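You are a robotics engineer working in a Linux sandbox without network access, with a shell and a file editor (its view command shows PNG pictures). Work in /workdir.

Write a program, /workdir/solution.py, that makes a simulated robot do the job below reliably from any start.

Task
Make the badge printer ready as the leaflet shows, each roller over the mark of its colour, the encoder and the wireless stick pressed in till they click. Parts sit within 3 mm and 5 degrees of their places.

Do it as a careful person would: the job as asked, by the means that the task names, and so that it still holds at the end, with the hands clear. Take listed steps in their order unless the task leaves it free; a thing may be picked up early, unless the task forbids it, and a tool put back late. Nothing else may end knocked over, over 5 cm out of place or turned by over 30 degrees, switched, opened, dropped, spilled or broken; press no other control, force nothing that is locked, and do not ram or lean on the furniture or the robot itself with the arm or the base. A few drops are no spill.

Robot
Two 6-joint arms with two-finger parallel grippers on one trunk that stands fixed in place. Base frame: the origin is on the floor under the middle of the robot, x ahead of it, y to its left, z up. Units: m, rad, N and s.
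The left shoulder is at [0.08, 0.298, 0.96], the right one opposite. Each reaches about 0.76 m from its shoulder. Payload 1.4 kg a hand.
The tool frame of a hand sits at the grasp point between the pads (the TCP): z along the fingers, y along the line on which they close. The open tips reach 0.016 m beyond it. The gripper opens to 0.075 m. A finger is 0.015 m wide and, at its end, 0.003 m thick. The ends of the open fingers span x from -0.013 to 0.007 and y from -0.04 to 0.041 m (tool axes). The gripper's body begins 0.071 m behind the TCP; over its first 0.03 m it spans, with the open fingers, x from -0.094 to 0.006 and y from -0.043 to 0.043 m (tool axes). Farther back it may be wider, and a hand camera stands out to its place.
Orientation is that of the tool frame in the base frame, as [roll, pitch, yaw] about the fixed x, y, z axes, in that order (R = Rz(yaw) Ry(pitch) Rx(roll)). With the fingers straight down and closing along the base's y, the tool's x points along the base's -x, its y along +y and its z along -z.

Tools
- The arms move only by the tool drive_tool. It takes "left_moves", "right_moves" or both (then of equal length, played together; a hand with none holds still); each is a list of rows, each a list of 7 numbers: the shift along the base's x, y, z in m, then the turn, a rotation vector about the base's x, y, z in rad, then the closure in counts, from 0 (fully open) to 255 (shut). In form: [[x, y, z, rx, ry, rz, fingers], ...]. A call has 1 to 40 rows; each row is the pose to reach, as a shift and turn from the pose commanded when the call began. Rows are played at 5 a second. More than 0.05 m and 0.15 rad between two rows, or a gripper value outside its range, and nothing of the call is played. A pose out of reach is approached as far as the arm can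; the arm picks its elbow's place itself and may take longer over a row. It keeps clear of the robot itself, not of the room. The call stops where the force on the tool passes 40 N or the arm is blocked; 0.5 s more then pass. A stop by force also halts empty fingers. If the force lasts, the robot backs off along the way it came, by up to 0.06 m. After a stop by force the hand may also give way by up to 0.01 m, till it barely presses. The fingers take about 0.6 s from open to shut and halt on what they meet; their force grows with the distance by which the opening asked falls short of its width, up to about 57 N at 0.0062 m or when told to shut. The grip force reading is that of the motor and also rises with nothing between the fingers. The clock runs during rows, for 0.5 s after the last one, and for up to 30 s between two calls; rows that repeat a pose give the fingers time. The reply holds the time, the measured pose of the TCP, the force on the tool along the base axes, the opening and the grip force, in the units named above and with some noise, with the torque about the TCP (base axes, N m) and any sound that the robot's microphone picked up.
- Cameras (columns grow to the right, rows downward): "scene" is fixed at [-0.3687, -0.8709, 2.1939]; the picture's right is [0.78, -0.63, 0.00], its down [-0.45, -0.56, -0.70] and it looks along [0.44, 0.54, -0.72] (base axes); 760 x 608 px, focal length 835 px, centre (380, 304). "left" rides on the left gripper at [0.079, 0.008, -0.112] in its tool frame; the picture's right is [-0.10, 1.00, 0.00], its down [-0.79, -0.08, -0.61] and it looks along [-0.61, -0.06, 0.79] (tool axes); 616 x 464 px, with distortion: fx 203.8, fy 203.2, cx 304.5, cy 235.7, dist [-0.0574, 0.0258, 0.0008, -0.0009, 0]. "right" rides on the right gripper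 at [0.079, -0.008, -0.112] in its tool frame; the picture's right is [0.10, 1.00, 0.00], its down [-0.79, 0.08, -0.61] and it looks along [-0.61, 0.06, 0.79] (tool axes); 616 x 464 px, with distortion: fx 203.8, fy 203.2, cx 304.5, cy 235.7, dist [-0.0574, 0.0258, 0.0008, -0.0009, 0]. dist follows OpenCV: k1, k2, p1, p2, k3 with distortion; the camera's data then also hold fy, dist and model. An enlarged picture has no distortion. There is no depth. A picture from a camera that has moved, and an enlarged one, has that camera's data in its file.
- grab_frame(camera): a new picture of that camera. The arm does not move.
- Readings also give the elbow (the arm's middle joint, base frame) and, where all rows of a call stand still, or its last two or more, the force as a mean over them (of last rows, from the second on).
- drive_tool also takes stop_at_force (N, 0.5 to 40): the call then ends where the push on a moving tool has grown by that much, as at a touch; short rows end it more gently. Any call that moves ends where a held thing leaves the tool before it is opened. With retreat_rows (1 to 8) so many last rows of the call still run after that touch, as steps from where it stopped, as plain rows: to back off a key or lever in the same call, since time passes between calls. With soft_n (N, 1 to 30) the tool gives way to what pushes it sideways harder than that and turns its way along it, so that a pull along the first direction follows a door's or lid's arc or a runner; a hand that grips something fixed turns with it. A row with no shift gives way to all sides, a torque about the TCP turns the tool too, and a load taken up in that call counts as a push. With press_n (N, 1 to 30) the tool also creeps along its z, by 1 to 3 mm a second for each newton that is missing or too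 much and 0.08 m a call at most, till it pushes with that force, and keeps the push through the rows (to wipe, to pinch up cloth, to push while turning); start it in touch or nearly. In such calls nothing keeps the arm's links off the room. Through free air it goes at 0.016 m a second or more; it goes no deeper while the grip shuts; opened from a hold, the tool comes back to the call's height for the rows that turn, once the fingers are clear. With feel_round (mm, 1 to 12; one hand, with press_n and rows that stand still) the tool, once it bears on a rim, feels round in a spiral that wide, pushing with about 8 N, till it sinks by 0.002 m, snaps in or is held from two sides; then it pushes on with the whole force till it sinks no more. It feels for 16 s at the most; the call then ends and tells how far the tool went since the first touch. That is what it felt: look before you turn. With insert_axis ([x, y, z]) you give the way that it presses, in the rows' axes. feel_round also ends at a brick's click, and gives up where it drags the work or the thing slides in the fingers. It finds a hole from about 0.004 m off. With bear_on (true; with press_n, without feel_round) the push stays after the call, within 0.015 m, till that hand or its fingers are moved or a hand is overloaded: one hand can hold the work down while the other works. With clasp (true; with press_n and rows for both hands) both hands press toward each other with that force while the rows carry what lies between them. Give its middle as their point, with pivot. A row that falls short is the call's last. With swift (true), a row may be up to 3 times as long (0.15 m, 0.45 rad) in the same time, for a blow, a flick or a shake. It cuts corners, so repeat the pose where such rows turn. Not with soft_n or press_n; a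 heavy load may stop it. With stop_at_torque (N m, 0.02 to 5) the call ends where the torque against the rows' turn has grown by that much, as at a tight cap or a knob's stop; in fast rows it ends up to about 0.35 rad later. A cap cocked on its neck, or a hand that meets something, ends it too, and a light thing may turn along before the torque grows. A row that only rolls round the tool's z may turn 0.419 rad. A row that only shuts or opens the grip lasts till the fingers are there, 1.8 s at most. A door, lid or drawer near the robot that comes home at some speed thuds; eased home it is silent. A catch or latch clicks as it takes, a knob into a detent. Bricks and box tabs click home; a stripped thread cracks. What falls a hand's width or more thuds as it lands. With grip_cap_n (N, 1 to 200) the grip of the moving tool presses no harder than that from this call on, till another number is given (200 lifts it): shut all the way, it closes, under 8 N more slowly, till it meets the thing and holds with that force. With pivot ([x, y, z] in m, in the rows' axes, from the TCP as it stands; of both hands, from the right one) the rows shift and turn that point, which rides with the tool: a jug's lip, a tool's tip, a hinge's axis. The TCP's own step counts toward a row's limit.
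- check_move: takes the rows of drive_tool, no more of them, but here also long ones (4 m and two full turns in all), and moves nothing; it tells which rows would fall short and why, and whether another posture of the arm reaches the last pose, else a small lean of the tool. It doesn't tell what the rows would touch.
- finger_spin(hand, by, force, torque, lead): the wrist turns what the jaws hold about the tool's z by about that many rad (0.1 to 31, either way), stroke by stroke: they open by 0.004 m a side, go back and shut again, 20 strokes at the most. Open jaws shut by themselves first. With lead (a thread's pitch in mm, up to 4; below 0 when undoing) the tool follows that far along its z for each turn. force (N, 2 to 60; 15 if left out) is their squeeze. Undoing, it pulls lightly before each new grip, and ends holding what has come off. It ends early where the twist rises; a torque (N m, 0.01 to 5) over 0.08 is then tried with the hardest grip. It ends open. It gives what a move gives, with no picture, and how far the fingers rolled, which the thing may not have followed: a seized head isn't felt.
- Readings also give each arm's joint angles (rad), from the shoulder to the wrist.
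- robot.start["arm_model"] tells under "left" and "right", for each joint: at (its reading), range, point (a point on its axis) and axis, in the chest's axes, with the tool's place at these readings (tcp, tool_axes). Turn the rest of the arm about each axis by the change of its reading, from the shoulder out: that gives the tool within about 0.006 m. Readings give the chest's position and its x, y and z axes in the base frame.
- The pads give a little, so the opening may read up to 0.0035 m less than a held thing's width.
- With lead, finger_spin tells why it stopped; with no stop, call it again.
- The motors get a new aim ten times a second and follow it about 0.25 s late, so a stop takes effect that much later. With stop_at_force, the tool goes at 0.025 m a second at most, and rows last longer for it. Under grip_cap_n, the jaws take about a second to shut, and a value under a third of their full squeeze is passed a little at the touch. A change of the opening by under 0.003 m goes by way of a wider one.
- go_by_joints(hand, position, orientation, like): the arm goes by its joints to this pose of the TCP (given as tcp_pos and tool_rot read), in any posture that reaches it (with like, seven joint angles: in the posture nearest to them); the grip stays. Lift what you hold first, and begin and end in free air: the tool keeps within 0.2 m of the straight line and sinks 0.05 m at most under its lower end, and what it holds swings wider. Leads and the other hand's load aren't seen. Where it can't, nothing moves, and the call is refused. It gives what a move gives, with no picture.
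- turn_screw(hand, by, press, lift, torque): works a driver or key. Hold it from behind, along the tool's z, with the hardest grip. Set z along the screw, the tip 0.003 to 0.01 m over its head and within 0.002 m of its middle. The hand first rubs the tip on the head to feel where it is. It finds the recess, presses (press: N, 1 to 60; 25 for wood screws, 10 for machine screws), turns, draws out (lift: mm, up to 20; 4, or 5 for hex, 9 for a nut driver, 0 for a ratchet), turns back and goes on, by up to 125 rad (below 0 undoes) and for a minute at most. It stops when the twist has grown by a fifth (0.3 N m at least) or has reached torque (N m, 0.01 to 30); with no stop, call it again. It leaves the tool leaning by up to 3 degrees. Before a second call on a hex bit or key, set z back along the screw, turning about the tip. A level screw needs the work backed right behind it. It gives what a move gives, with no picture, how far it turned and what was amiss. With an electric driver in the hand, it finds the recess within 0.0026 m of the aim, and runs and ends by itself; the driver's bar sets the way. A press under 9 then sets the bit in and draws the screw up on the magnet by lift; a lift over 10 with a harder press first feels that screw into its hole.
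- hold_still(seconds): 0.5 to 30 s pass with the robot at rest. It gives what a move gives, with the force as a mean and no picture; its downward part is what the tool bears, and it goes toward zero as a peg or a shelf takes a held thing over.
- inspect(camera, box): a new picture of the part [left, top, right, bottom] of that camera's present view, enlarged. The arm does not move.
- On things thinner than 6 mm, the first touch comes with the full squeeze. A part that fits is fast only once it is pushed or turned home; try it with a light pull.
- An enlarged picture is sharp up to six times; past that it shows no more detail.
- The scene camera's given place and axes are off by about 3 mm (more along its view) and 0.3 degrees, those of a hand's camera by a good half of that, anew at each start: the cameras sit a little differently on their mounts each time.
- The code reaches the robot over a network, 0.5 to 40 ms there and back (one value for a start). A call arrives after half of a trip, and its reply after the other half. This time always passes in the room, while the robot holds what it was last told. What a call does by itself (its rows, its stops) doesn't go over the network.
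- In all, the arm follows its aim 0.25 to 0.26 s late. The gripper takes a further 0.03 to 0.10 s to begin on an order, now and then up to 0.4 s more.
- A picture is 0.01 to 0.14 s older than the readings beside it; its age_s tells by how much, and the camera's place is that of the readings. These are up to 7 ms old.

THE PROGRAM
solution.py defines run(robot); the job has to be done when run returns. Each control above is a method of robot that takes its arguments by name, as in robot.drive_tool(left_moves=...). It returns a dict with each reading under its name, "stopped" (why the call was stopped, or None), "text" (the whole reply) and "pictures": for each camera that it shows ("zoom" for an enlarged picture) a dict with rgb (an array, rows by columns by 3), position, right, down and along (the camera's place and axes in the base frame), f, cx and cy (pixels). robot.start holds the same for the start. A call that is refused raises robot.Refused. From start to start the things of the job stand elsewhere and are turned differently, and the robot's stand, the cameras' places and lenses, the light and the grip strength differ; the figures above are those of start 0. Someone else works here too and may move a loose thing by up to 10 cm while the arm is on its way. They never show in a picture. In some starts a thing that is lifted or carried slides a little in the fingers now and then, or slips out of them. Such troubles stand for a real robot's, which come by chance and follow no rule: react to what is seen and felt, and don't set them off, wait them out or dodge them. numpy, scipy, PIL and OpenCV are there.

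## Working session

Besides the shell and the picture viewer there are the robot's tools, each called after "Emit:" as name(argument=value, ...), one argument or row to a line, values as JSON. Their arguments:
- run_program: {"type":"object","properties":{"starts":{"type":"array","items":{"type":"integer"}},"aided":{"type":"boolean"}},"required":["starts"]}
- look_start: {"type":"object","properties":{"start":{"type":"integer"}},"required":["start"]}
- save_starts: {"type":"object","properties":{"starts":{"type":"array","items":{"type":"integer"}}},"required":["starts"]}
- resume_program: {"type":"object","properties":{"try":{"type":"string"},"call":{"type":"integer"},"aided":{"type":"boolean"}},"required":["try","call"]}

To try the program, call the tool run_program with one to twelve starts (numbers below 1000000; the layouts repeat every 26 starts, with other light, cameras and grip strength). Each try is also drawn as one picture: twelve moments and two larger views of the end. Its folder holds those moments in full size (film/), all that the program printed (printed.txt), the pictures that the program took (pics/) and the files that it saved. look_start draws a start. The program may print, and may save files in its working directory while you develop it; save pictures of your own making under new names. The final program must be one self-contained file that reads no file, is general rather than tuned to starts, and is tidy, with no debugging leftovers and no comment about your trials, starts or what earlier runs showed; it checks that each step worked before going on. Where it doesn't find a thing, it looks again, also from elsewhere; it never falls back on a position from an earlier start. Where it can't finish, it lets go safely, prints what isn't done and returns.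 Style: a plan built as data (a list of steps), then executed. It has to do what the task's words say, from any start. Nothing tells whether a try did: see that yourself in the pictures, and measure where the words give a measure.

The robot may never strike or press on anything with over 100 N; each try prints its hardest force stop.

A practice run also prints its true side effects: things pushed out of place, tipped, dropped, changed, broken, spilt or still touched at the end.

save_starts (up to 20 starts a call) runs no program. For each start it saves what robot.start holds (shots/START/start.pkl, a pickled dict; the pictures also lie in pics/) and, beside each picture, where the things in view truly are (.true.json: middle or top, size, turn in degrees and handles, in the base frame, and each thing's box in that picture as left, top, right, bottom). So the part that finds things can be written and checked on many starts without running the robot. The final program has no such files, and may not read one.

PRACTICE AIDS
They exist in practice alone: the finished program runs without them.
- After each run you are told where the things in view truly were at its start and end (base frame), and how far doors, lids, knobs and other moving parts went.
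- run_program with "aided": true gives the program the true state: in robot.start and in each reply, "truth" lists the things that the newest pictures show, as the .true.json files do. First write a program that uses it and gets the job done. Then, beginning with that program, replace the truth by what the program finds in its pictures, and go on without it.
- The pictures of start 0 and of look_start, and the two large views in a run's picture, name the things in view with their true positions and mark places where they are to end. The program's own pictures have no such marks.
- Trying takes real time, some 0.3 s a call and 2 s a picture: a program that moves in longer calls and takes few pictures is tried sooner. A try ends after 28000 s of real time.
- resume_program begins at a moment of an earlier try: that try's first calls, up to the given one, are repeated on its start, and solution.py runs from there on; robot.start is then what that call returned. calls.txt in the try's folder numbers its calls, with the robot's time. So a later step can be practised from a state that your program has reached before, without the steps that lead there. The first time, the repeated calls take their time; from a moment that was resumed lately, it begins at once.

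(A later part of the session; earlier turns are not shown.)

```bash
cd /workdir/dev; cat devlog.py aided.py fake.py rv.py lib.py sim.py t16.py; ls ../runs | tail -30
```

```text
# ======== development only
import pickle, time, traceback
np.set_printoptions(precision=2,suppress=True,linewidth=200)
_out=open('log.txt','w'); say=print
def print(*a): say(*a,file=_out,flush=True)
SC=np.r_[[1/MM]*3,[1/DEG]*3]
LOG=dict(n=0,fits=[],moves=[],calls=0)
def f6(v): return '['+' '.join('%.1f'%x for x in v)+']'
def wrap(cls,name,after):
    old=getattr(cls,name)
    def new(self,*a,**k):
        r=old(self,*a,**k); after(self,r,*a,**k); return r
    setattr(cls,name,new)
def _pic(self,r,box): LOG['n']+=1; r.n=LOG['n']
wrap(Arm,'picture',_pic)
_align=align
def align(views,shape,prior,cov,others=(),**k):
    t0=time.time(); fit=_align(views,shape,prior,cov,others,**k)
    job=LOG['job']; names={id(t.shape):t.name for t in job.fixtures+job.parts}; names[id(HAND_BODY)]='body'
    for g in range(77): names[id(fingers(g))]=g
    nm=names.get(id(shape),'?'); n=getattr(views[0],'n',0)
    if not k.get('rounds'):
        print('    pic%d %s q%.2f n%d d%s sd%s %.1fs'%(n,nm,fit.quality,fit.count,f6(offset(prior,fit.pose)*SC),f6(np.sqrt(np.diag(cov))*SC),time.time()-t0))
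        LOG['fits'].append(dict(n=n,name=nm,cam=views[0].pose,grey=views[0].grey,prior=prior,cov=cov,others=[(names.get(id(s)),T) for s,T in others],pose=fit.pose,q=fit.quality))
    return fit
_follow=Arm.follow
def follow(self,route,pace,push=None,free=True,urge=0.0):
    q0=self.joints.copy(); sag=self.sag.copy(); st=self.sticking.copy(); r=_follow(self,route,pace,push,free,urge)
    T=self.frames(route[-1])[-1]; way=np.sign(route[-1]-route[-2])
    LOG['moves'].append(dict(arm=self.name,q0=q0,want=route[-1],got=self.joints.copy(),motors=self.motors.copy(),way=way,sag=sag,st=st,free=free,pace=pace,held=self.held and self.held.name))
    print('  %s p%d%s dq%s miss%s mm%s F%s gap%.1f t%.0f'%(self.name[0],pace/MM,'' if free else 'c',f6((route[-1]-q0)/DEG),f6((self.joints-route[-1])/DEG),f6((self.tool[:3,3]-T[:3,3])/MM),f6(self.force),self.gap/MM,LOG['time']),
          'REL'+f6(offset(self.held.seat(),self.held.pose)*SC) if self.held and norm(self.held.pose[:2,3]-self.held.seat()[:2,3])<.03 else '')
    return r
Arm.follow=follow
def _take(self,r,reply,*a,**k):
    LOG['calls']+=1; LOG['time']=reply['time']
    x=[l for l in reply['text'].split('\n') if not l.startswith(('left','right','time','chest'))]
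    if x or reply['stopped']: print('   !!',reply['stopped'],x)
wrap(Arm,'take_in',_take)
wrap(Arm,'set_fingers',lambda s,r,o: print('  fingers %.1f -> %.1f'%(o/MM,s.gap/MM)))
_plan=plan_move
def plan_move(part,arms,things):
    t0=time.time(); m=_plan(part,arms,things)
    if m is None: print('PLAN',part.name,'none'); return m
    d=lambda st: 'tilt%d q%s'%(np.arccos(-(st.pose@m.grasp)[2,2])/DEG+.5,np.round(m.arm.joints_for(st.pose@m.grasp)/DEG).astype(int))
    print('PLAN',part.name,m.arm.name,'cost%.1f w%d gaps %d %d'%(m.cost,m.width/MM+.5,m.pick_gap/MM,m.place_gap/MM),d(m.source),'->',d(m.target),'to',m.target.pose[:3,3]*1000,'calls',LOG['calls'],'%.1fs'%(time.time()-t0))
    return m
plan_move.__doc__=''
def save_log(): pickle.dump({k:v for k,v in LOG.items() if k!='job'},open('log.pkl','wb'))

def _placed(self,r,part,move,seated):
    if seated:
        T=part.seat()@(HALF_TURN if (inv(part.seat())@part.pose)[0,0]<0 else np.eye(4)); d=offset(T,part.pose)*SC; print('DONE',part.name,f6(d))
        if abs(d[:3]).max()>1.6 or abs(d[4:]).max()>2.5: say('off:',part.name,f6(d))
wrap(Job,'place',_placed)
NAMES={'feed roller':'feed roller','cleaning roller':'cleaning roller','encoder':'card encoder','ribbon cassette':'ribbon cassette','hood':'printer hood','hopper':'card hopper','card stack':'blank card stack','card weight':'card weight','hopper lid':'hopper lid','catcher':'card catcher','wireless stick':'wireless stick','printer':'badge printer','roller rest':'roller rest','stick stand':'stick stand'}
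def aided_setup(robot):
    job=LOG['job']=Job(robot)
    T={t['name']:t for t in robot.start['truth']}
    s=min(LAY,key=lambda s:sum(min(norm(np.array(LAY[s][n][:2])-T[n]['centre'][:2]),.1) for n in T if n in LAY[s])); L=LAY[s]; print('layout',s)
    for t in job.fixtures+job.parts:
        if t.name=='leaflet': job.put(t,job.printer.pose@flat(0.2 if s!=11 else 0.24,0.02,0),level_doubt(20,2)); continue
        c=L[NAMES[t.name]]
        if NAMES[t.name] in T: c=[*T[NAMES[t.name]]['centre'][:2],T[NAMES[t.name]]['yaw']]
        job.put(t,flat(c[0],c[1],{'feed roller':.757,'cleaning roller':.757,'wireless stick':.75}.get(t.name,.74),(c[2]+90)*DEG),level_doubt(3,1))
    LOG['survey']=[]; LOG['layout']=s
    sc=View(robot.start['pictures']['scene']); (u,v),z=sc.project(np.array([0.55,0.1,0.78])); hh=min(max(0.3*sc.f/z,48),300); w=hh*1.25
    u=np.clip(u,w,760-w); v=np.clip(v,hh,608-hh); robot.inspect(camera='scene',box=[int(u-w),int(v-hh),int(u+w),int(v+hh)]); LOG['n']+=1
    for x,z,tilt in ((0.36,1.02,14),(0.49,1.05,35)):
      for arm,y in zip(job.arms,(0.42,-0.14)):
        arm.opening=FULL_GAP if x<.4 else 0
        arm.go_to(frame((x,y,z),hand_rotation(0,tilt*DEG)))
        if x<.4: arm.grey=arm.picture([108,10,508,310]).grey; arm.find_fingers(); arm.set_fingers(0)
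        views=[arm.picture(b) for b in ([50,30,350,255],[266,30,566,255])]
        for view in views:
            job.observe(arm,view,job.printer)
            for p in job.parts:
                if view.holds(view.project(p.pose[:3,3])[0],20): job.observe(arm,view,p)
        LOG['survey']+=[dict(n=v.n,arm=arm.name,cam=arm.tool@arm.mount,tool=arm.tool,grey=arm.grey,motors=arm.motors,mount=arm.mount) for v in views]
        print(arm.name,'errors',f6(arm.errors[:6]*SC),f6(arm.errors[6:12]/DEG))
    LOG['poses']={t.name:t.pose for t in job.things()}
    return job
def run(robot):
    try:
        job=aided_setup(robot)
        for p in job.parts:
          for attempt in range(2):
            try:
                if not job.fit(p): say('no plan',p.name)
                break
            except Trouble as e:
                print('TROUBLE',e); say('trouble',p.name,e,'t%d'%LOG['time'])
                for arm in job.arms:
                    if arm.held or arm.opening==0:
                        arm.picture([108,10,508,310]); arm.set_fingers(min(arm.gap+.01,FULL_GAP)); arm.held=None
                        arm.glide(shifted(arm.tool,UP*0.05))
                    arm.fold(job.blocks())
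                r=robot.inspect(camera='scene',box=[150,100,650,500]); LOG['n']+=1
                t=[t for t in r['truth'] if t['name']==NAMES[p.name]]; say(t and {k:v for k,v in t[0].items() if k in ('centre','yaw','size','tilt')})
                if not t or abs(t[0]['centre'][2]-carry(p.first_pose,p.shape.middle)[2])>.003: break
                job.put(p,flat(*t[0]['centre'][:2],p.first_pose[2,3],(t[0]['yaw']+90)*DEG),level_doubt(3,1))
    except Exception: say(traceback.format_exc()[-500:])
    finally: save_log()
# a crude stand-in robot for smoke tests: perfect arms, blank pictures
import sys,pickle,os,numpy as np
os.chdir('/tmp'); g={}; exec(compile(open('/workdir/solution.py').read(),'/workdir/solution.py','exec'),g); globals().update({k:v for k,v in g.items() if not k.startswith('__')})
class R:
    class Refused(Exception): pass
    def __init__(s,n):
        s.start=pickle.load(open('/workdir/shots/%d/start.pkl'%n,'rb')); import json
        s.start['truth']=json.load(open('/workdir/shots/%d/pics/000_scene.true.json'%n)); 
        if isinstance(s.start['truth'],dict): s.start['truth']=s.start['truth'].get('things',s.start['truth'])
        s.T={h:frame(s.start[h+'_tcp_pos'],from_angles(s.start[h+'_tool_rot'])) for h in SIDES}; s.aim=dict(s.T); s.gap={h:.075 for h in SIDES}; s.t=0
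    def reply(s):
        r=dict(time=s.t,stopped=None,text='time')
        for h in SIDES: r.update({h+'_tcp_pos':s.T[h][:3,3].tolist(),h+'_tool_rot':to_angles(s.T[h]),h+'_finger_gap':s.gap[h],h+'_wrist_force':[0,0,0]})
        return r
    def go_by_joints(s,hand,position,orientation): s.T[hand]=s.aim[hand]=frame(position,from_angles(orientation)); return s.reply()
    def hold_still(s,seconds): return s.reply()
    def inspect(s,camera,box):
        k=616/(box[2]-box[0]); p=dict(s.start['pictures'][camera]); p.update(rgb=np.zeros((462,616,3),np.uint8),f=p['f']*k,cx=(p['cx']-box[0])*k,cy=(p['cy']-box[1])*k); return dict(s.reply(),pictures=dict(zoom=p))
    def drive_tool(s,left_moves=None,right_moves=None,**k):
        h='left' if left_moves else 'right'; rows=np.array(left_moves or right_moves); assert 0<len(rows)<=40
        d=np.diff(np.r_[np.zeros((1,7)),rows],axis=0); assert norm(d[:,:3],axis=1).max()<.05 and norm(d[:,3:6],axis=1).max()<.15,d
        a=s.aim[h]; s.T[h]=s.aim[h]=frame(a[:3,3]+rows[-1,:3],turn(rows[-1,3:6])@a[:3,:3]); s.t+=len(rows)*.2+.5
        s.gap[h]=.075*(1-rows[-1,6]/255) if rows[-1,6]<255 else g.get('WIDTH',0); return s.reply()
g['_align']=lambda views,shape,prior,cov,others=(),**k: Fit(prior,np.linalg.inv(spread(.1,.1)),.9,100)
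pm=g['plan_move']
def pm2(*a):
    m=pm(*a); g['WIDTH']=m.width if m else 0; return m
g['plan_move']=pm2
g['run'](R(int(sys.argv[1])))
# review of a run: python rv.py RUN pic[:name] ...
from lib import *
def shapes():
    fx=make_fixtures(); S={t.name:t.shape for t in fx+make_parts(fx[0])}; S['body']=HAND_BODY
    for g in range(77): S[g]=fingers(g)
    return S
SH=shapes()
def rundir(r): return sorted(glob.glob('/workdir/runs/%s*'%r))[0]
def load(r):
    d=rundir(r); L=pickle.load(open(d+'/log.pkl','rb')); L['pics']=sorted(glob.glob(d+'/pics/*_zoom.png')); return L
def view_of(L,f): return View(loadpic(L['pics'][f['n']-1]),f['cam'],f.get('grey'))
def others_of(f): return [(SH[n],T) for n,T in f['others'] if n in SH]
if __name__=='__main__':
    L=load(sys.argv[1]); ims=[]
    for a in sys.argv[2:]:
        n=int(a.rstrip('r')); fs=[f for f in L['fits'] if f['n']==n]
        if not fs or a.endswith('r'): ims.append(cv2.imread(L['pics'][n-1])); continue
        v=view_of(L,fs[0]); im=np.clip(v.rgb[...,::-1]*(200/np.percentile(v.rgb,97)),0,255).astype(np.uint8).copy()
        for i,f in enumerate(fs):
            s=Strokes(View(loadpic(L['pics'][n-1]),f['cam'],f.get('grey')),SH[f['name']],f['pose'],others_of(f))
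            for p,t,l in zip(s.at,s.tangent,s.length):
                cv2.line(im,tuple(int(x) for x in (p-t*l*.25)*16),tuple(int(x) for x in (p+t*l*.25)*16),[(0,255,0),(255,0,255),(0,255,255),(255,255,0)][i%4],1,cv2.LINE_AA,4)
        cv2.putText(im,a,(4,16),0,.6,(255,255,255),2); ims.append(im)
    ims=[cv2.resize(i,(616,462)) for i in ims]
    while len(ims)%2 and len(ims)>1: ims.append(ims[0]*0)
    cv2.imwrite('ov.png',np.vstack([np.hstack(ims[i:i+2]) for i in range(0,len(ims),2)]))
import glob,json,pickle,os,sys,time
_d=os.path.dirname(os.path.abspath(__file__))
for _f in sorted(glob.glob(_d+'/src/*.py')): exec(compile(open(_f).read(),_f,'exec'))
from mont import mont
np.set_printoptions(precision=2,suppress=True,linewidth=170)
def loadpic(path):
    p=json.load(open(path[:-4]+'.json')); p['rgb']=cv2.imread(path)[...,::-1].copy(); return p
def draw(view,items,others=(),k=1,gain=1.0,col=None):
    im=np.clip(view.rgb[...,::-1]*gain,0,255).astype(np.uint8)
    im=cv2.resize(im,None,fx=k,fy=k,interpolation=cv2.INTER_CUBIC)
    for i,(sh,T) in enumerate(items):
        s=Strokes(view,sh,T,[x for j,x in enumerate(items) if j!=i]+list(others))
        for a,t,l in zip(s.at,s.tangent,s.length):
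            p=((a-t*l*.25+.5)*k-.5)*16;q=((a+t*l*.25+.5)*k-.5)*16
            cv2.line(im,tuple(int(x) for x in p),tuple(int(x) for x in q),col or [(0,255,0),(255,0,255),(0,255,255),(255,255,0)][i%4],1,cv2.LINE_AA,4)
    return im
from lib import *
LAY={int(k):v for k,v in json.load(open(os.path.dirname(os.path.abspath(__file__))+'/layouts.json')).items()}
LAY[4].update({'badge printer':dict(centre=[0.58,0.13,.79],yaw=-90),'stick stand':dict(LAY[4]['wireless stick'])})
LAY[8].update({'badge printer':dict(centre=[0.53,0.18,.79],yaw=-90)})
NAMES={'feed roller':'feed roller','cleaning roller':'cleaning roller','encoder':'card encoder','ribbon cassette':'ribbon cassette','hood':'printer hood','hopper':'card hopper','card stack':'blank card stack','card weight':'card weight','hopper lid':'hopper lid','catcher':'card catcher','wireless stick':'wireless stick','printer':'badge printer','roller rest':'roller rest','stick stand':'stick stand'}
class FakeArm:
    def __init__(s,n): s.name=n; s.side=SIDES[n]
    def joints_for(s,p): return postures(s.side,p)
def world(s):
    L=LAY[s%26]; fix=make_fixtures(); parts=make_parts(fix[0])
    for t in fix+parts:
        if t.name=='leaflet': t.pose=t.first_pose=fix[0].pose@flat(0.2 if s!=11 else 0.24,0.02,0); continue
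        e=L[NAMES[t.name]]; c=e['centre']
        t.pose=t.first_pose=flat(c[0],c[1],{'feed roller':.757,'cleaning roller':.757,'wireless stick':.75}.get(t.name,.74),(e['yaw']+90)*DEG)
    return parts,fix
def descr(m,pose):
    T=pose@m.grasp; q=postures(m.arm.side,T)
    return 't%d/b%d'%(np.arccos(-T[2,2])/DEG+.5,q[2]/DEG)
if __name__=='__main__':
  arms=[FakeArm(n) for n in SIDES]
  for s in [int(a) for a in sys.argv[1:]] or range(20):
    parts,fix=world(s); things=parts+fix; t0=time.time(); out=[]
    for p in parts:
        seat=p.seat(); o=p.name.split()[-1][:4]+':'
        for leg in range(3):
            m=plan_move(p,arms,things)
            if m is None: o+='FAIL'; break
            p.pose=m.target.pose; seated=norm(p.pose[:2,3]-seat[:2,3])<.002; drop=p.pose[2,3]-seat[2,3] if seated else 0
            o+='%s%.1f w%d %s>%s'%(m.arm.name[0].upper(),m.cost,m.width/MM+.5,descr(m,m.source.pose),descr(m,m.target.pose))+(' d%d'%(drop/MM+.5) if drop>1e-4 else '')+(' bank%d'%round(np.arcsin(m.grasp[2,1])/DEG) if abs(m.grasp[2,1])>.01 else '')
            if seated: break
            o+=' + '
        if m is None or m.cost>2.5 or leg: out.append(o)
        p.pose=seat
    print(s,'%.0fs'%(time.time()-t0),' | '.join(out),flush=True)
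from sim import *
arms=[FakeArm(n) for n in SIDES]
def show(s,name):
    parts,fix=world(s); things=parts+fix
    for p in parts:
        seat=fix[0].pose@p.seat
        if p.name==name: break
        p.pose=seat
    g=Grasps(p); ob=[(t.shape,t.pose) for t in things if t is not p]
    for arm in arms:
        for tag,pose,lift,o,sp in [('pick',p.pose,LIFT,ob+[(p.shape,p.pose)],PICK_SPARES)]+[('place%d'%(d/MM),shifted(seat,UP*d),p.guides.max()+.012-d,ob,PLACE_SPARES) for d in p.drops]:
            ch=np.isfinite(g.costs); e=np.full(len(ch),np.inf); e[ch]=g.ease(arm,pose,lift,ch)
            c,_=g.rate(arm,pose,lift,o,sp)
            k=np.argmin(e); T=pose@g.tools[k]
            print(s,name,arm.name,tag,'n ease',np.isfinite(e).sum(),'min %.2f'%e.min(),'n ok',np.isfinite(c).sum(),'min %.2f'%c.min(),'tilt',round(np.arccos(-T[2,2])/DEG),postures(arm.side,T)/DEG)
            if np.isfinite(e).any() and not np.isfinite(c).any():
                ks=np.flatnonzero(np.isfinite(e)); r=np.array([hand_room((pose@g.tools[k])[None],g.widths[k]+sp[-1],o)[0] for k in ks])
                k=ks[r.argmax()]; T=pose@g.tools[k]; b=hand_balls(round((g.widths[k]+sp[-1])/MM)); sh=room(carry(T,b[:,:3])[:,None],b[:,3:4],b[:,4:5],o)
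                print('   best room %.2f'%r.max(),'tilt',round(np.arccos(-T[2,2])/DEG),'w',g.widths[k],'ball',b[sh.argmin()]/MM,carry(inv(pose)@T,b[sh.argmin(),:3])/MM)
for a in sys.argv[1:]:
    s,n=a.split(':'); show(int(s),n)
005_start35
005_start44
005_start5
005_start9
006_start13
006_start14
006_start9
007_start9
008_start13
008_start14
009_start0
009_start11
009_start15
009_start16
009_start19
009_start2
009_start3
009_start4
009_start5
009_start6
009_start7
009_start8
010_start16
011_start1
012_start0
012_start2
012_start5
012_start9
013_start2
014_start2
```

View /workdir/start0/pics/000_scene.png

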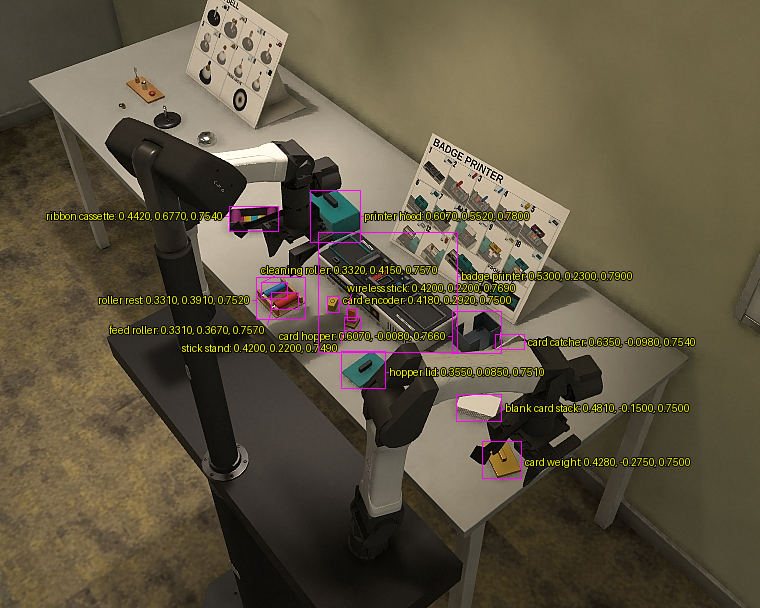

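```bash
cd /workdir/runs/012_start9; ls; head -150 log.txt
```

```text
calls.txt
film
film.png
log.pkl
log.txt
pics
printed.txt
solution.py
layout 9
    pic3 75 q0.77 n67 d[0.9 1.1 -1.9 0.0 0.0 -0.0] sd[2.4 2.4 2.4 0.1 0.1 0.1] 0.2s
  fingers 0.0 -> 0.0
    pic4 printer q0.66 n293 d[-24.2 -0.9 -21.1 1.8 1.8 -2.4] sd[29.8 27.1 24.0 2.3 3.3 3.0] 0.2s
    pic4 feed roller q0.57 n9 d[-0.4 0.8 -0.1 0.0 -0.0 -0.1] sd[4.2 4.5 1.2 0.2 0.3 1.2] 0.0s
    pic4 cleaning roller q0.56 n8 d[0.1 0.6 -0.0 0.0 -0.0 -0.1] sd[3.8 3.8 1.2 0.2 0.3 1.2] 0.0s
    pic4 encoder q0.88 n14 d[0.1 -0.5 -0.0 0.0 -0.0 0.0] sd[3.7 3.7 1.4 0.2 0.3 1.1] 0.0s
    pic4 ribbon cassette q0.64 n92 d[0.8 -1.5 -0.5 0.0 0.0 0.1] sd[3.5 4.4 1.8 0.3 0.2 1.1] 0.0s
    pic4 hood q0.75 n24 d[0.2 -0.3 -0.0 -0.0 -0.0 0.3] sd[3.6 3.5 1.1 0.2 0.2 1.1] 0.0s
    pic4 wireless stick q0.92 n6 d[-0.5 -0.2 -0.0 0.0 -0.0 0.1] sd[3.5 3.3 0.8 0.2 0.2 1.1] 0.0s
    pic5 printer q0.00 n0 d[-0.0 0.0 0.0 0.0 -0.0 -0.0] sd[0.6 0.8 0.6 0.1 0.2 0.2] 0.0s
    pic5 ribbon cassette q0.65 n94 d[0.0 -0.1 -0.2 0.0 0.0 0.0] sd[0.3 0.6 1.1 0.2 0.2 0.3] 0.0s
    pic5 hood q0.75 n24 d[0.0 -0.0 -0.0 -0.0 -0.0 0.0] sd[0.7 1.0 0.9 0.2 0.2 0.5] 0.0s
left errors [-0.6 -0.1 -0.4 -0.1 -0.1 0.1] [1.2 -0.6 -0.1 -0.4 1.9 -1.4]
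    pic7 75 q0.71 n62 d[-2.2 -1.3 0.1 0.0 0.0 0.0] sd[2.4 2.4 2.4 0.1 0.1 0.1] 0.0s
  fingers 0.0 -> 0.0
    pic8 printer q0.74 n146 d[7.9 -4.0 1.0 1.0 -0.0 -2.3] sd[28.2 27.8 30.7 2.5 3.2 2.9] 0.1s
    pic8 hopper q0.77 n95 d[-0.6 -1.2 -1.3 0.1 -0.1 -0.5] sd[4.2 3.5 2.4 0.4 0.5 1.1] 0.0s
    pic8 card stack q0.79 n20 d[-0.6 0.6 0.0 0.0 0.0 -0.1] sd[3.2 3.6 0.9 0.3 0.3 1.1] 0.0s
    pic8 card weight q0.70 n17 d[1.8 -0.2 -0.0 -0.0 -0.0 -0.2] sd[3.6 3.3 1.4 0.3 0.2 1.0] 0.0s
    pic8 hopper lid q0.49 n16 d[0.4 0.2 -0.0 -0.0 0.0 -0.2] sd[3.2 3.2 0.9 0.3 0.2 1.0] 0.0s
    pic8 catcher q0.75 n34 d[0.1 -1.4 -0.2 -0.0 0.0 -0.0] sd[3.3 3.5 1.6 0.3 0.3 1.0] 0.0s
    pic9 printer q0.71 n318 d[-0.3 0.1 0.5 0.1 -0.0 0.0] sd[1.0 0.4 1.0 0.2 0.2 0.3] 0.1s
    pic9 feed roller q0.48 n7 d[-0.4 0.4 0.2 0.0 0.0 -0.0] sd[1.0 1.0 0.7 0.2 0.2 0.8] 0.0s
    pic9 cleaning roller q0.44 n6 d[-0.2 0.2 0.1 0.0 0.0 0.0] sd[1.1 0.9 0.7 0.2 0.2 0.9] 0.0s
    pic9 encoder q0.79 n12 d[-0.3 -0.2 0.1 -0.0 -0.0 -0.1] sd[0.9 0.8 0.9 0.2 0.2 0.9] 0.0s
    pic9 ribbon cassette q0.56 n34 d[0.0 -0.5 -0.7 -0.0 0.1 -0.1] sd[0.7 1.0 1.0 0.2 0.2 0.2] 0.0s
    pic9 hood q0.82 n26 d[-0.2 -0.1 -0.4 0.0 0.0 -0.1] sd[0.7 0.9 0.7 0.2 0.1 0.4] 0.0s
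    pic9 hopper lid q0.50 n17 d[0.0 -0.1 -0.0 0.0 0.0 0.0] sd[0.5 0.6 0.6 0.2 0.2 0.7] 0.0s
    pic9 wireless stick q0.88 n4 d[0.0 -0.0 -0.0 0.0 0.0 -0.0] sd[0.9 1.7 0.5 0.1 0.2 1.0] 0.0s
right errors [1.1 -0.5 1.1 0.0 0.0 0.0] [0.6 0.1 -0.4 0.6 0.5 -2.1]
    pic10 printer q0.61 n234 d[1.0 0.2 0.2 0.2 -0.3 -0.2] sd[2.6 3.7 2.8 0.4 0.3 0.3] 0.2s
    pic10 hood q0.70 n50 d[-0.6 -0.6 -0.2 0.1 -0.0 -0.1] sd[0.8 0.9 1.0 0.2 0.2 0.4] 0.0s
    pic11 printer q0.00 n0 d[0.0 0.0 0.0 -0.0 0.0 -0.0] sd[0.4 0.5 0.4 0.1 0.2 0.1] 0.0s
    pic11 hood q0.64 n34 d[-0.1 -0.1 -0.1 0.0 -0.0 -0.0] sd[0.4 0.5 0.7 0.2 0.2 0.2] 0.0s
left errors [-1.4 0.3 -2.0 -0.1 -0.0 0.1] [1.2 -0.6 -0.3 -0.2 1.9 -1.5]
    pic12 printer q0.78 n105 d[2.9 -1.2 2.0 0.1 -0.2 -0.2] sd[1.9 3.6 1.8 0.3 0.3 0.3] 0.0s
    pic12 catcher q0.78 n48 d[-0.3 -0.4 -0.7 -0.0 0.1 -0.1] sd[1.1 1.5 1.3 0.2 0.2 0.7] 0.0s
    pic13 printer q0.72 n534 d[0.6 -0.1 -0.3 -0.0 -0.0 -0.1] sd[0.7 0.3 0.8 0.2 0.2 0.2] 0.1s
right errors [0.6 -0.3 -0.0 -0.0 0.0 0.0] [0.6 0.3 -0.9 1.0 0.4 -2.2]
PLAN feed roller left cost2.2 w22 gaps 39 27 tilt30 q[-36  33 103  16 -12 -16] -> tilt30 q[-29  60  38  55 -15 -23] to [580.41  55.78 815.2 ] calls 6 0.1s
  r p28 dq[-73.4 -21.7 47.8 -6.4 -12.2 -20.3] miss[-0.4 -0.2 -0.3 0.4 -0.3 -0.3] mm[-0.9 -0.8 2.3] F[0.6 1.2 0.1] gap0.0 t27 
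  l p28 dq[-54.4 7.2 41.6 -43.5 -21.5 -31.5] miss[0.1 0.2 0.1 0.3 0.0 0.1] mm[-1.5 1.6 -2.3] F[-0.2 -0.5 0.3] gap40.0 t32 
    pic14 feed roller q0.36 n16 d[6.0 -0.1 2.3 0.0 -0.3 0.5] sd[3.7 4.0 2.9 0.5 0.4 0.8] 0.0s
  l p8 dq[0.1 5.0 1.0 -6.7 -0.3 -0.4] miss[-0.1 0.3 0.3 0.2 -0.2 -0.2] mm[-3.3 1.9 -3.8] F[-0.1 0.4 0.2] gap40.0 t34 
    pic15 feed roller q0.43 n21 d[-0.1 -1.3 1.6 -0.1 -0.1 -0.1] sd[1.0 1.1 1.1 0.5 0.3 0.3] 0.0s
  l p5 dq[0.0 -0.7 0.0 -0.4 0.3 0.0] miss[0.0 0.0 -0.0 0.4 0.2 0.0] mm[-1.5 0.4 -0.5] F[1.0 -0.1 -1.2] gap40.0 t36 
  l p8 dq[-0.1 3.8 0.8 -4.8 -0.2 0.1] miss[0.1 -0.2 0.4 -0.4 -0.1 0.0] mm[-0.1 1.3 -0.2] F[0.9 -0.2 0.7] gap40.0 t39 
  l p5 dq[0.0 0.0 0.0 -0.2 0.3 0.0] miss[-0.0 0.1 -0.0 0.2 -0.2 -0.0] mm[-0.6 0.9 -0.7] F[-0.1 0.2 -0.4] gap40.0 t40 
  fingers 0.0 -> 20.2
  l p8 dq[0.0 -5.2 -1.7 7.0 0.0 0.0] miss[0.0 -0.2 0.4 -0.4 0.0 0.1] mm[-0.2 0.2 0.4] F[-1.0 -0.5 -0.8] gap20.2 t46 
  l p28 dq[7.7 32.1 -72.2 41.7 -3.3 -6.3] miss[0.1 -0.3 -0.4 0.4 -0.2 -0.2] mm[1.0 0.6 5.0] F[1.3 -1.7 0.4] gap20.2 t52 REL[1.4 0.5 43.2 -0.1 -0.4 0.3]
    pic16 feed roller q0.46 n16 d[0.9 -0.0 0.7 0.1 0.4 -0.0] sd[1.5 0.8 1.5 1.2 2.0 1.2] 0.0s
    pic16 feed roller q0.41 n14 d[4.2 -0.2 -1.3 -0.0 -1.9 0.0] sd[4.0 0.8 4.0 1.2 7.0 1.2] 0.0s
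    pic16 printer q0.59 n435 d[1.5 2.4 1.3 -0.3 0.0 0.0] sd[1.7 1.7 1.8 0.4 0.3 0.3] 0.2s
  l p8 dq[0.3 -0.8 7.0 -6.4 0.4 0.4] miss[-0.0 0.3 -0.1 0.2 -0.0 -0.0] mm[-0.9 0.1 -2.1] F[-0.1 -0.1 -0.3] gap20.2 t55 REL[-0.9 0.3 16.9 0.2 0.3 0.0]
    pic17 feed roller q0.37 n15 d[0.0 0.0 0.0 -0.0 0.0 0.0] sd[0.3 0.2 0.3 0.3 0.5 0.3] 0.0s
    pic17 feed roller q0.38 n15 d[-0.2 0.0 0.1 -0.0 -0.0 0.1] sd[4.0 0.8 4.0 1.2 7.0 1.2] 0.0s
    pic17 printer q0.51 n333 d[-0.0 0.1 -0.8 0.0 0.1 0.2] sd[0.8 1.0 0.8 0.2 0.2 0.2] 0.2s
  l p4c dq[0.0 0.6 0.8 -1.5 0.0 0.0] miss[0.1 -0.3 1.0 -0.6 0.0 0.0] mm[-0.9 1.1 -1.9] F[-1.3 0.5 0.1] gap20.2 t58 REL[-0.9 1.2 6.8 0.1 0.3 -0.1]
  l p4c dq[-0.1 0.9 0.3 -1.2 -0.0 -0.1] miss[0.1 -0.5 -0.3 0.4 0.0 0.1] mm[1.1 0.1 6.1] F[-4.5 3.8 -1.5] gap20.2 t60 REL[1.2 0.1 4.1 -0.0 -0.0 -0.1]
  l p4c dq[-0.1 -0.1 1.5 -1.4 -0.0 -0.1] miss[0.0 -0.0 -0.4 0.3 -0.2 0.0] mm[0.8 0.8 1.9] F[-0.3 0.9 1.9] gap20.2 t62 REL[0.8 0.8 -0.1 0.1 -0.2 0.0]
    pic18 feed roller q0.38 n8 d[0.0 0.0 0.0 0.0 -0.1 -0.0] sd[0.3 0.2 0.3 0.3 0.5 0.3] 0.0s
    pic18 feed roller q0.53 n11 d[-2.0 0.1 0.1 0.0 -1.4 0.0] sd[4.0 0.8 4.0 1.2 7.0 1.2] 0.0s
    pic18 printer q0.47 n267 d[0.4 1.3 -0.4 -0.1 -0.0 0.2] sd[0.6 0.9 0.6 0.2 0.2 0.2] 0.2s
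  fingers 27.0 -> 27.1
  l p8 dq[0.0 -1.0 -7.1 8.2 0.0 0.0] miss[-0.0 0.3 -0.5 0.2 -0.0 0.0] mm[0.4 -0.5 -0.1] F[-2.0 1.8 -0.5] gap27.1 t67 
    pic19 printer q0.55 n382 d[-0.8 -2.0 -0.2 -0.0 0.1 -0.2] sd[0.8 1.1 0.7 0.2 0.2 0.2] 0.2s
    pic19 feed roller q0.60 n17 d[0.5 0.6 0.3 0.1 0.2 -0.1] sd[1.8 1.8 1.5 2.0 2.0 2.0] 0.0s
DONE feed roller [0.5 0.6 0.3 0.1 0.2 -0.1]
PLAN cleaning roller left cost1.7 w16 gaps 34 19 tilt35 q[-29  30 112   5  -9 -10] -> tilt35 q[-34  65  30  56 -20 -26] to [580.39   3.59 815.15] calls 21 0.0s
  l p28 dq[-1.1 -38.6 78.6 -46.7 6.4 12.7] miss[-0.4 0.5 -0.3 0.1 -0.2 -0.3] mm[-0.9 -2.3 -2.3] F[0.4 0.0 0.0] gap34.3 t73 
    pic20 cleaning roller q0.55 n25 d[0.2 2.6 -0.9 0.1 0.1 0.7] sd[1.5 1.4 1.2 0.3 0.3 0.9] 0.0s
  l p8 dq[0.5 5.2 2.4 -7.8 -0.3 -0.1] miss[0.1 0.2 -0.1 0.1 -0.1 0.0] mm[-0.1 1.3 -1.1] F[1.3 0.0 -0.3] gap34.3 t76 
    pic21 cleaning roller q0.06 n2 d[-0.0 -0.9 0.5 0.0 0.0 -0.0] sd[0.9 0.8 0.8 0.3 0.3 0.3] 0.0s
TROUBLE it is not where it was
  l p28 dq[79.2 -26.5 -10.9 58.4 9.8 9.9] miss[0.3 -0.5 0.6 -0.5 0.2 0.2] mm[-1.3 0.2 -0.1] F[-0.2 -1.6 -1.3] gap34.3 t82 
  fingers 10.0 -> 9.9
  r p8 dq[-0.0 -0.6 -10.8 11.4 -0.0 -0.0] miss[0.0 -0.3 0.7 -0.5 0.0 0.1] mm[-0.4 0.5 -1.8] F[-0.4 1.2 -1.4] gap9.9 t87 
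  r p28 dq[0.4 1.1 10.4 -11.2 0.3 0.3] miss[-0.1 0.6 0.1 -0.2 0.0 0.1] mm[-0.4 -0.3 -3.3] F[-0.1 -0.3 0.2] gap9.9 t89 
PLAN cleaning roller left cost1.7 w16 gaps 34 19 tilt35 q[-30  30 112   5 -10 -11] -> tilt35 q[-34  65  30  56 -20 -26] to [580.4    3.55 815.17] calls 27 0.1s
  l p28 dq[-79.9 21.3 8.1 -50.2 -10.2 -10.7] miss[-0.5 0.3 0.0 -0.1 -0.4 -0.5] mm[-1.6 -2.0 -2.2] F[0.4 -0.9 -0.1] gap34.3 t94 
    pic24 cleaning roller q0.58 n24 d[-0.2 0.4 -0.2 0.0 0.0 -0.3] sd[3.4 3.4 1.2 0.3 0.3 1.1] 0.0s
  l p8 dq[0.5 5.2 2.2 -7.7 0.6 0.8] miss[-0.1 -0.2 0.1 -0.0 -0.0 -0.1] mm[-0.2 -0.5 1.0] F[0.6 -0.3 0.3] gap34.3 t98 
    pic25 cleaning roller q0.54 n26 d[0.1 -1.3 1.1 0.0 0.0 -0.2] sd[1.0 1.1 0.8 0.3 0.3 0.3] 0.0s
  l p8 dq[-0.1 3.9 0.5 -4.3 -0.0 0.1] miss[-0.1 0.2 -0.1 -0.1 -0.0 0.1] mm[0.1 -0.7 -0.7] F[0.4 -0.7 -0.7] gap34.3 t100 
  fingers 0.0 -> 14.5
  l p8 dq[0.0 -6.0 -1.5 7.6 0.0 0.0] miss[-0.0 -0.2 0.0 -0.2 -0.1 0.0] mm[0.9 -0.3 1.4] F[0.2 -0.5 -0.9] gap14.5 t106 
  l p28 dq[-4.0 41.2 -89.4 52.2 -9.8 -16.2] miss[-0.3 -0.3 1.5 -0.6 -0.1 -0.1] mm[-3.4 -0.9 -4.6] F[4.3 -2.3 0.5] gap14.5 t113 REL[-3.3 -1.0 33.7 0.3 0.4 -0.2]
    pic26 cleaning roller q0.55 n17 d[0.3 0.1 0.4 0.0 0.6 -0.2] sd[1.5 0.8 1.5 1.2 2.0 1.2] 0.0s
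    pic26 cleaning roller q0.55 n17 d[0.4 0.1 0.4 0.0 0.6 -0.2] sd[4.0 0.8 4.0 1.2 7.0 1.2] 0.0s
    pic26 printer q0.57 n368 d[0.2 -0.7 1.6 -0.2 -0.2 0.1] sd[1.5 1.7 1.3 0.3 0.3 0.3] 0.2s
  l p8 dq[0.1 -1.4 6.3 -6.1 -0.4 -0.2] miss[-0.0 0.0 -0.1 0.1 0.0 -0.0] mm[-0.3 -0.3 0.3] F[3.4 -2.4 0.2] gap14.5 t116 REL[-0.3 -0.4 19.4 0.0 0.0 -0.0]
    pic27 cleaning roller q0.43 n14 d[-0.0 -0.0 0.0 -0.0 0.1 -0.0] sd[0.3 0.2 0.3 0.3 0.5 0.3] 0.0s
    pic27 cleaning roller q0.46 n16 d[-0.1 -0.0 0.2 0.0 -0.9 -0.0] sd[4.0 0.8 4.0 1.2 7.0 1.2] 0.0s
    pic27 printer q0.53 n322 d[-0.7 -0.3 -0.9 0.1 0.1 -0.2] sd[0.8 1.1 0.8 0.2 0.2 0.2] 0.2s
  l p4c dq[-0.0 0.1 1.9 -1.9 -0.0 -0.0] miss[0.0 -0.1 0.1 0.2 0.0 0.0] mm[-1.1 0.8 -0.4] F[2.1 -2.8 -0.1] gap14.5 t118 REL[-1.2 0.8 11.0 0.1 0.3 0.1]
  l p4c dq[-0.0 0.9 0.3 -1.2 -0.0 -0.0] miss[0.0 -0.1 -0.2 0.1 0.0 0.0] mm[0.7 -0.3 1.9] F[-3.4 1.2 0.0] gap14.5 t121 REL[0.7 -0.4 3.9 -0.0 0.1 0.0]
  l p4c dq[-0.0 -0.1 1.5 -1.4 -0.0 -0.0] miss[-0.0 -0.0 -0.3 0.2 0.1 -0.0] mm[0.4 -0.9 2.0] F[0.5 0.1 -0.1] gap14.5 t123 REL[0.4 -0.9 0.0 -0.2 -0.0 -0.0]
    pic28 cleaning roller q0.42 n7 d[0.1 0.0 0.1 0.0 0.2 -0.0] sd[0.3 0.2 0.3 0.3 0.5 0.3] 0.0s
    pic28 cleaning roller q0.48 n8 d[-1.2 0.0 -0.4 0.0 -1.7 0.2] sd[4.0 0.8 4.0 1.2 7.0 1.2] 0.0s
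    pic28 printer q0.52 n265 d[-0.5 -0.6 -0.5 0.0 0.1 -0.1] sd[0.6 0.8 0.6 0.1 0.2 0.2] 0.2s
  fingers 19.0 -> 19.6
  l p8 dq[0.0 -0.5 -8.1 8.6 0.0 0.0] miss[0.0 -0.1 0.6 -0.4 0.1 -0.0] mm[-0.3 0.1 -1.8] F[0.6 -0.1 -0.9] gap19.3 t128 
    pic29 printer q0.57 n368 d[0.6 1.2 -0.5 0.1 0.0 0.1] sd[0.7 0.7 0.7 0.2 0.2 0.2] 0.2s
    pic29 cleaning roller q0.76 n23 d[0.1 -0.4 0.6 0.2 0.2 0.1] sd[1.7 1.7 1.5 2.0 2.0 2.0] 0.0s
DONE cleaning roller [0.1 -0.4 0.6 0.2 0.2 0.1]
PLAN encoder left cost1.9 w18 gaps 36 21 tilt35 q[-20  20 131  -4 -10 -10] -> tilt35 q[-31  59  39  51 -19 -24] to [580.41  29.67 805.16] calls 39 0.0s
  l p28 dq[14.1 -55.4 103.5 -50.8 10.3 16.7] miss[-0.5 0.3 0.0 0.1 -0.1 -0.6] mm[-2.3 -2.8 -2.2] F[-0.9 -0.3 -1.3] gap35.4 t135 
    pic30 encoder q0.55 n32 d[0.1 1.0 -1.1 -0.0 0.0 -0.4] sd[1.4 1.4 1.2 0.3 0.3 0.9] 0.0s
  l p8 dq[0.3 7.4 2.5 -10.4 0.2 0.8] miss[0.1 -0.1 -0.1 0.6 0.2 0.1] mm[-1.1 0.3 -0.2] F[-0.1 -0.5 -0.5] gap35.4 t138 
    pic31 encoder q0.47 n29 d[-0.9 0.2 0.6 -0.1 0.2 -0.1] sd[0.8 0.9 0.7 0.3 0.2 0.4] 0.0s
  l p8 dq[-0.2 4.0 0.8 -5.4 -0.3 -0.0] miss[-0.0 -0.2 0.0 0.4 -0.2 0.0] mm[-0.9 0.7 0.3] F[0.1 -0.1 -0.2] gap35.4 t141 
  fingers 0.0 -> 17.0
  l p8 dq[0.1 -8.1 -1.8 10.0 0.0 0.1] miss[-0.2 -0.3 -0.1 -0.0 -0.2 -0.1] mm[1.5 -0.9 2.3] F[-0.5 0.3 -0.1] gap16.8 t147 
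  l p28 dq[-11.2 47.2 -94.3 50.5 -8.7 -14.4] miss[-0.0 0.2 0.3 -0.4 0.0 -0.0] mm[-0.2 -0.5 -3.3] F[-0.6 2.3 0.7] gap16.8 t154 REL[0.1 -0.7 28.6 0.0 -0.1 180.0]
    pic32 encoder q0.59 n18 d[0.2 -0.2 0.4 -0.1 0.5 -0.0] sd[1.6 0.9 1.5 1.2 2.0 1.2] 0.0s
    pic32 encoder q0.44 n14 d[-2.7 0.1 -0.5 -0.0 1.2 -0.2] sd[4.6 0.9 4.0 1.2 7.0 1.2] 0.0s
    pic32 printer q0.45 n236 d[1.0 1.3 1.6 -0.0 -0.1 0.0] sd[1.2 1.3 1.1 0.3 0.3 0.3] 0.2s
  l p8 dq[0.3 0.9 1.4 -2.0 0.4 0.0] miss[0.1 0.2 -0.4 0.1 0.2 -0.0] mm[0.9 -0.4 -0.0] F[-2.7 1.9 -0.9] gap16.8 t156 REL[0.9 -0.4 13.0 -0.0 -0.3 -180.0]
    pic33 encoder q0.47 n17 d[-0.0 -0.0 0.0 -0.0 -0.1 0.0] sd[0.3 0.2 0.3 0.3 0.5 0.3] 0.0s
    pic33 encoder q0.37 n13 d[-2.7 0.1 -0.5 -0.0 1.3 0.0] sd[4.6 0.9 4.0 1.2 7.0 1.2] 0.0s
    pic33 printer q0.41 n189 d[-1.2 -1.7 0.3 0.1 -0.0 -0.1] sd[0.6 0.9 0.6 0.1 0.1 0.2] 0.2s
  l p5 dq[0.0 0.0 0.0 0.3 0.6 0.0] miss[0.0 0.0 -0.0 0.5 0.0 0.0] mm[-1.6 0.9 -0.6] F[-3.0 1.5 -0.1] gap16.8 t158 REL[-1.8 1.0 11.5 1.6 0.5 179.8]
  l p5 dq[0.0 0.0 0.0 -0.5 0.0 0.0] miss[0.0 0.0 0.2 0.3 -0.0 -0.0] mm[-1.6 1.1 -1.4] F[1.3 -0.4 0.0] gap16.8 t160 REL[-1.8 1.2 10.8 1.6 0.5 179.9]
  l p5 dq[0.0 0.0 0.0 -0.5 0.0 0.0] miss[0.0 -0.0 0.1 0.1 0.1 0.0] mm[-0.5 0.6 -0.4] F[-0.9 0.1 -0.4] gap16.8 t161 REL[-0.4 0.7 11.2 1.1 0.8 179.8]
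  l p5 dq[0.0 -0.2 0.0 0.0 0.0 -0.4] miss[0.0 0.2 -0.1 0.1 0.0 0.0] mm[0.0 0.4 -1.2] F[4.1 -2.6 -0.3] gap16.8 t163 REL[-0.1 0.5 12.1 -1.1 -1.2 -179.8]
    pic34 encoder q0.52 n15 d[-0.0 0.0 -0.0 0.0 -0.0 -0.0] sd[0.3 0.2 0.3 0.3 0.5 0.3] 0.0s
    pic34 encoder q0.54 n15 d[-0.6 0.1 -0.2 0.1 0.1 -0.1] sd[4.6 0.9 4.0 1.2 7.0 1.2] 0.0s
    pic34 printer q0.38 n174 d[-0.3 0.7 -1.2 0.0 0.0 0.0] sd[0.5 0.8 0.5 0.1 0.1 0.1] 0.1s
  l p4c dq[-0.0 0.3 1.5 -1.8 -0.0 -0.0] miss[-0.0 -0.3 0.0 -0.2 0.0 0.0] mm[1.0 -0.9 3.0] F[-2.6 1.3 0.7] gap16.8 t166 REL[1.2 -1.0 7.2 -0.4 -1.7 -179.9]
  l p4c dq[0.0 -0.3 1.6 -1.3 0.0 0.0] miss[-0.0 0.1 -0.7 0.5 -0.0 -0.0] mm[0.6 -0.6 2.3] F[-0.2 0.8 0.3] gap16.8 t168 REL[0.6 -0.6 5.4 -0.3 -1.7 -179.9]
  l p4c dq[0.0 -0.2 0.9 -0.7 0.0 0.0] miss[-0.0 -0.0 -0.5 0.4 -0.0 -0.0] mm[0.7 -0.7 2.7] F[1.5 -2.1 0.9] gap16.8 t170 REL[0.8 -0.7 5.7 -0.0 -1.9 -179.9]
    pic35 encoder q0.71 n17 d[-0.0 -0.0 -0.0 -0.0 0.0 0.0] sd[0.3 0.2 0.3 0.3 0.5 0.3] 0.0s
    pic35 encoder q0.70 n17 d[-0.6 0.0 -0.2 -0.0 0.2 0.1] sd[4.6 0.9 4.0 1.2 7.0 1.2] 0.0s
    pic35 printer q0.43 n200 d[-0.7 0.1 -1.1 0.0 0.1 -0.0] sd[0.6 0.9 0.6 0.1 0.1 0.2] 0.1s
  l p8 dq[0.0 -0.2 -0.6 0.8 0.0 0.0] miss[-0.0 0.2 -0.4 -0.1 -0.0 -0.0] mm[1.5 -0.9 0.3] F[-0.8 0.9 -0.2] gap16.8 t171 REL[2.9 -1.7 11.3 0.6 -2.1 -179.9]
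  l p8 dq[-0.3 0.2 -1.0 1.7 -1.0 0.3] miss[0.0 0.2 -0.3 0.1 0.0 0.1] mm[0.6 0.1 0.1] F[1.3 0.1 -0.1] gap16.8 t173 REL[0.6 0.1 13.1 0.0 -0.0 179.9]
    pic36 encoder q0.46 n16 d[-0.0 0.0 -0.0 -0.0 -0.0 0.0] sd[0.3 0.2 0.3 0.3 0.5 0.3] 0.0s
    pic36 encoder q0.47 n16 d[-0.5 0.0 -0.2 -0.1 0.0 -0.0] sd[4.6 0.9 4.0 1.2 7.0 1.2] 0.0s
    pic36 printer q0.38 n169 d[1.4 1.4 1.1 -0.2 -0.1 0.3] sd[0.6 0.8 0.5 0.1 0.1 0.2] 0.2s
  l p5 dq[0.0 0.0 0.0 0.0 -0.5 0.0] miss[0.0 0.0 0.0 0.0 0.5 0.1] mm[-0.8 -1.1 -0.5] F[3.4 -2.2 0.4] gap16.8 t175 REL[-0.8 -1.3 11.8 0.2 -0.4 179.6]
  l p5 dq[0.0 0.0 0.0 0.0 -0.5 -0.3] miss[0.0 0.0 0.0 0.0 -0.4 -0.0] mm[0.4 1.3 0.1] F[2.5 -1.9 -0.4] gap16.8 t176 REL[0.5 1.5 12.2 0.4 1.2 -179.6]
  l p5 dq[0.0 0.0 0.0 0.0 0.4 -0.3] miss[-0.0 0.1 -0.2 0.2 0.2 0.2] mm[-0.3 -0.3 -0.5] F[1.0 -1.8 -0.6] gap16.8 t178 REL[-0.5 -0.3 11.5 -0.2 0.5 -179.8]
  l p5 dq[0.0 0.0 0.0 0.0 -0.3 -0.4] miss[0.0 0.0 0.2 -0.1 0.1 0.1] mm[-0.4 0.0 -1.0] F[2.1 -1.1 0.5] gap16.8 t180 REL[-0.6 0.1 10.6 -0.2 0.5 -179.4]
    pic37 encoder q0.55 n14 d[-0.1 -0.0 0.1 -0.0 0.2 -0.0] sd[0.3 0.2 0.3 0.3 0.5 0.3] 0.0s
    pic37 encoder q0.60 n15 d[-0.5 -0.0 -0.2 -0.2 0.1 -0.1] sd[4.6 0.9 4.0 1.2 7.0 1.2] 0.0s
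    pic37 printer q0.39 n178 d[-0.0 0.5 -0.4 0.0 0.1 0.0] sd[0.6 0.9 0.6 0.1 0.1 0.2] 0.2s
  l p5 dq[0.0 -0.2 0.0 0.0 0.0 0.6] miss[-0.0 -0.8 0.0 -0.1 0.0 0.0] mm[1.3 -1.0 7.6] F[1.0 -2.3 1.5] gap16.8 t181 REL[1.6 -1.2 21.0 -1.7 -0.3 179.9]
  l p5 dq[0.0 0.8 0.0 0.0 0.0 0.0] miss[0.0 -0.7 0.5 -0.3 -0.0 -0.0] mm[0.4 -0.2 4.8] F[2.0 -1.2 0.5] gap16.8 t183 REL[0.5 -0.4 17.8 -1.3 -0.5 180.0]
```

```bash
cd /workdir; grep -l "feel_round\|press_n" dev/*.py runs/*/solution.py; grep -n "feel_round\|press_n" dev/exp*.py | cut -c1-260; cat runs/008_start13/printed.txt | cut -c1-220 | head -60
```

```text
(np.float64(0.34), np.float64(0.4800000000000001))
press time: 72.0
left_tcp_pos: [0.3419, 0.4871, 0.7566]
left_tool_rot: [3.114, 0.159, -3.131]
left_wrist_force: [1.1, -0.3, 5.6]
left_mean force: [-6.01, -4.68, 38.33]
left_ft_torque: [-0.01, 0.05, 0.03]
left_finger_gap: 0.0
left_grip_force: 0.1
left_joint angles: [-0.548, 0.574, 0.0, 2.035, 0.382, 1.513, -0.531]
left_elbow: [0.2, 0.3851, 1.1821]
right_tcp_pos: [0.3128, -0.1135, 0.9829]
right_tool_rot: [3.142, 0.002, -3.126]
right_wrist_force: [0.8, -0.1, -0.2]
right_mean force: [-0.02, -0.1, 0.66]
right_ft_torque: [0.0, 0.04, -0.01]
right_finger_gap: 0.0749
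right_grip_force: 0.0
right_joint angles: [0.564, 0.304, 0.0, 1.463, 1.375, 1.571, 0.548]
right_elbow: [0.1432, -0.2468, 1.212]
left joints allow a turn about the tool's z of: [1.571, -2.618]
chest position: [0.0, -0.0001, 0.9601]
chest axes: [[1.0, 0.0, 0.0001], [0.0, 1.0, 0.0001], [-0.0001, -0.0001, 1.0]]
stops so far: 1, the hardest at 41 N
stopped in row 3 (left hand): the force on the tool passed its limit at 41 N (the readings are from after the stop); the commanded pose is now the measured one
left hand would fall short: row 2 (row 2: the arm can't take that pose from this posture; short by 0.791 m and 0.0 rad; no clear posture reaches the last pose from here)
```

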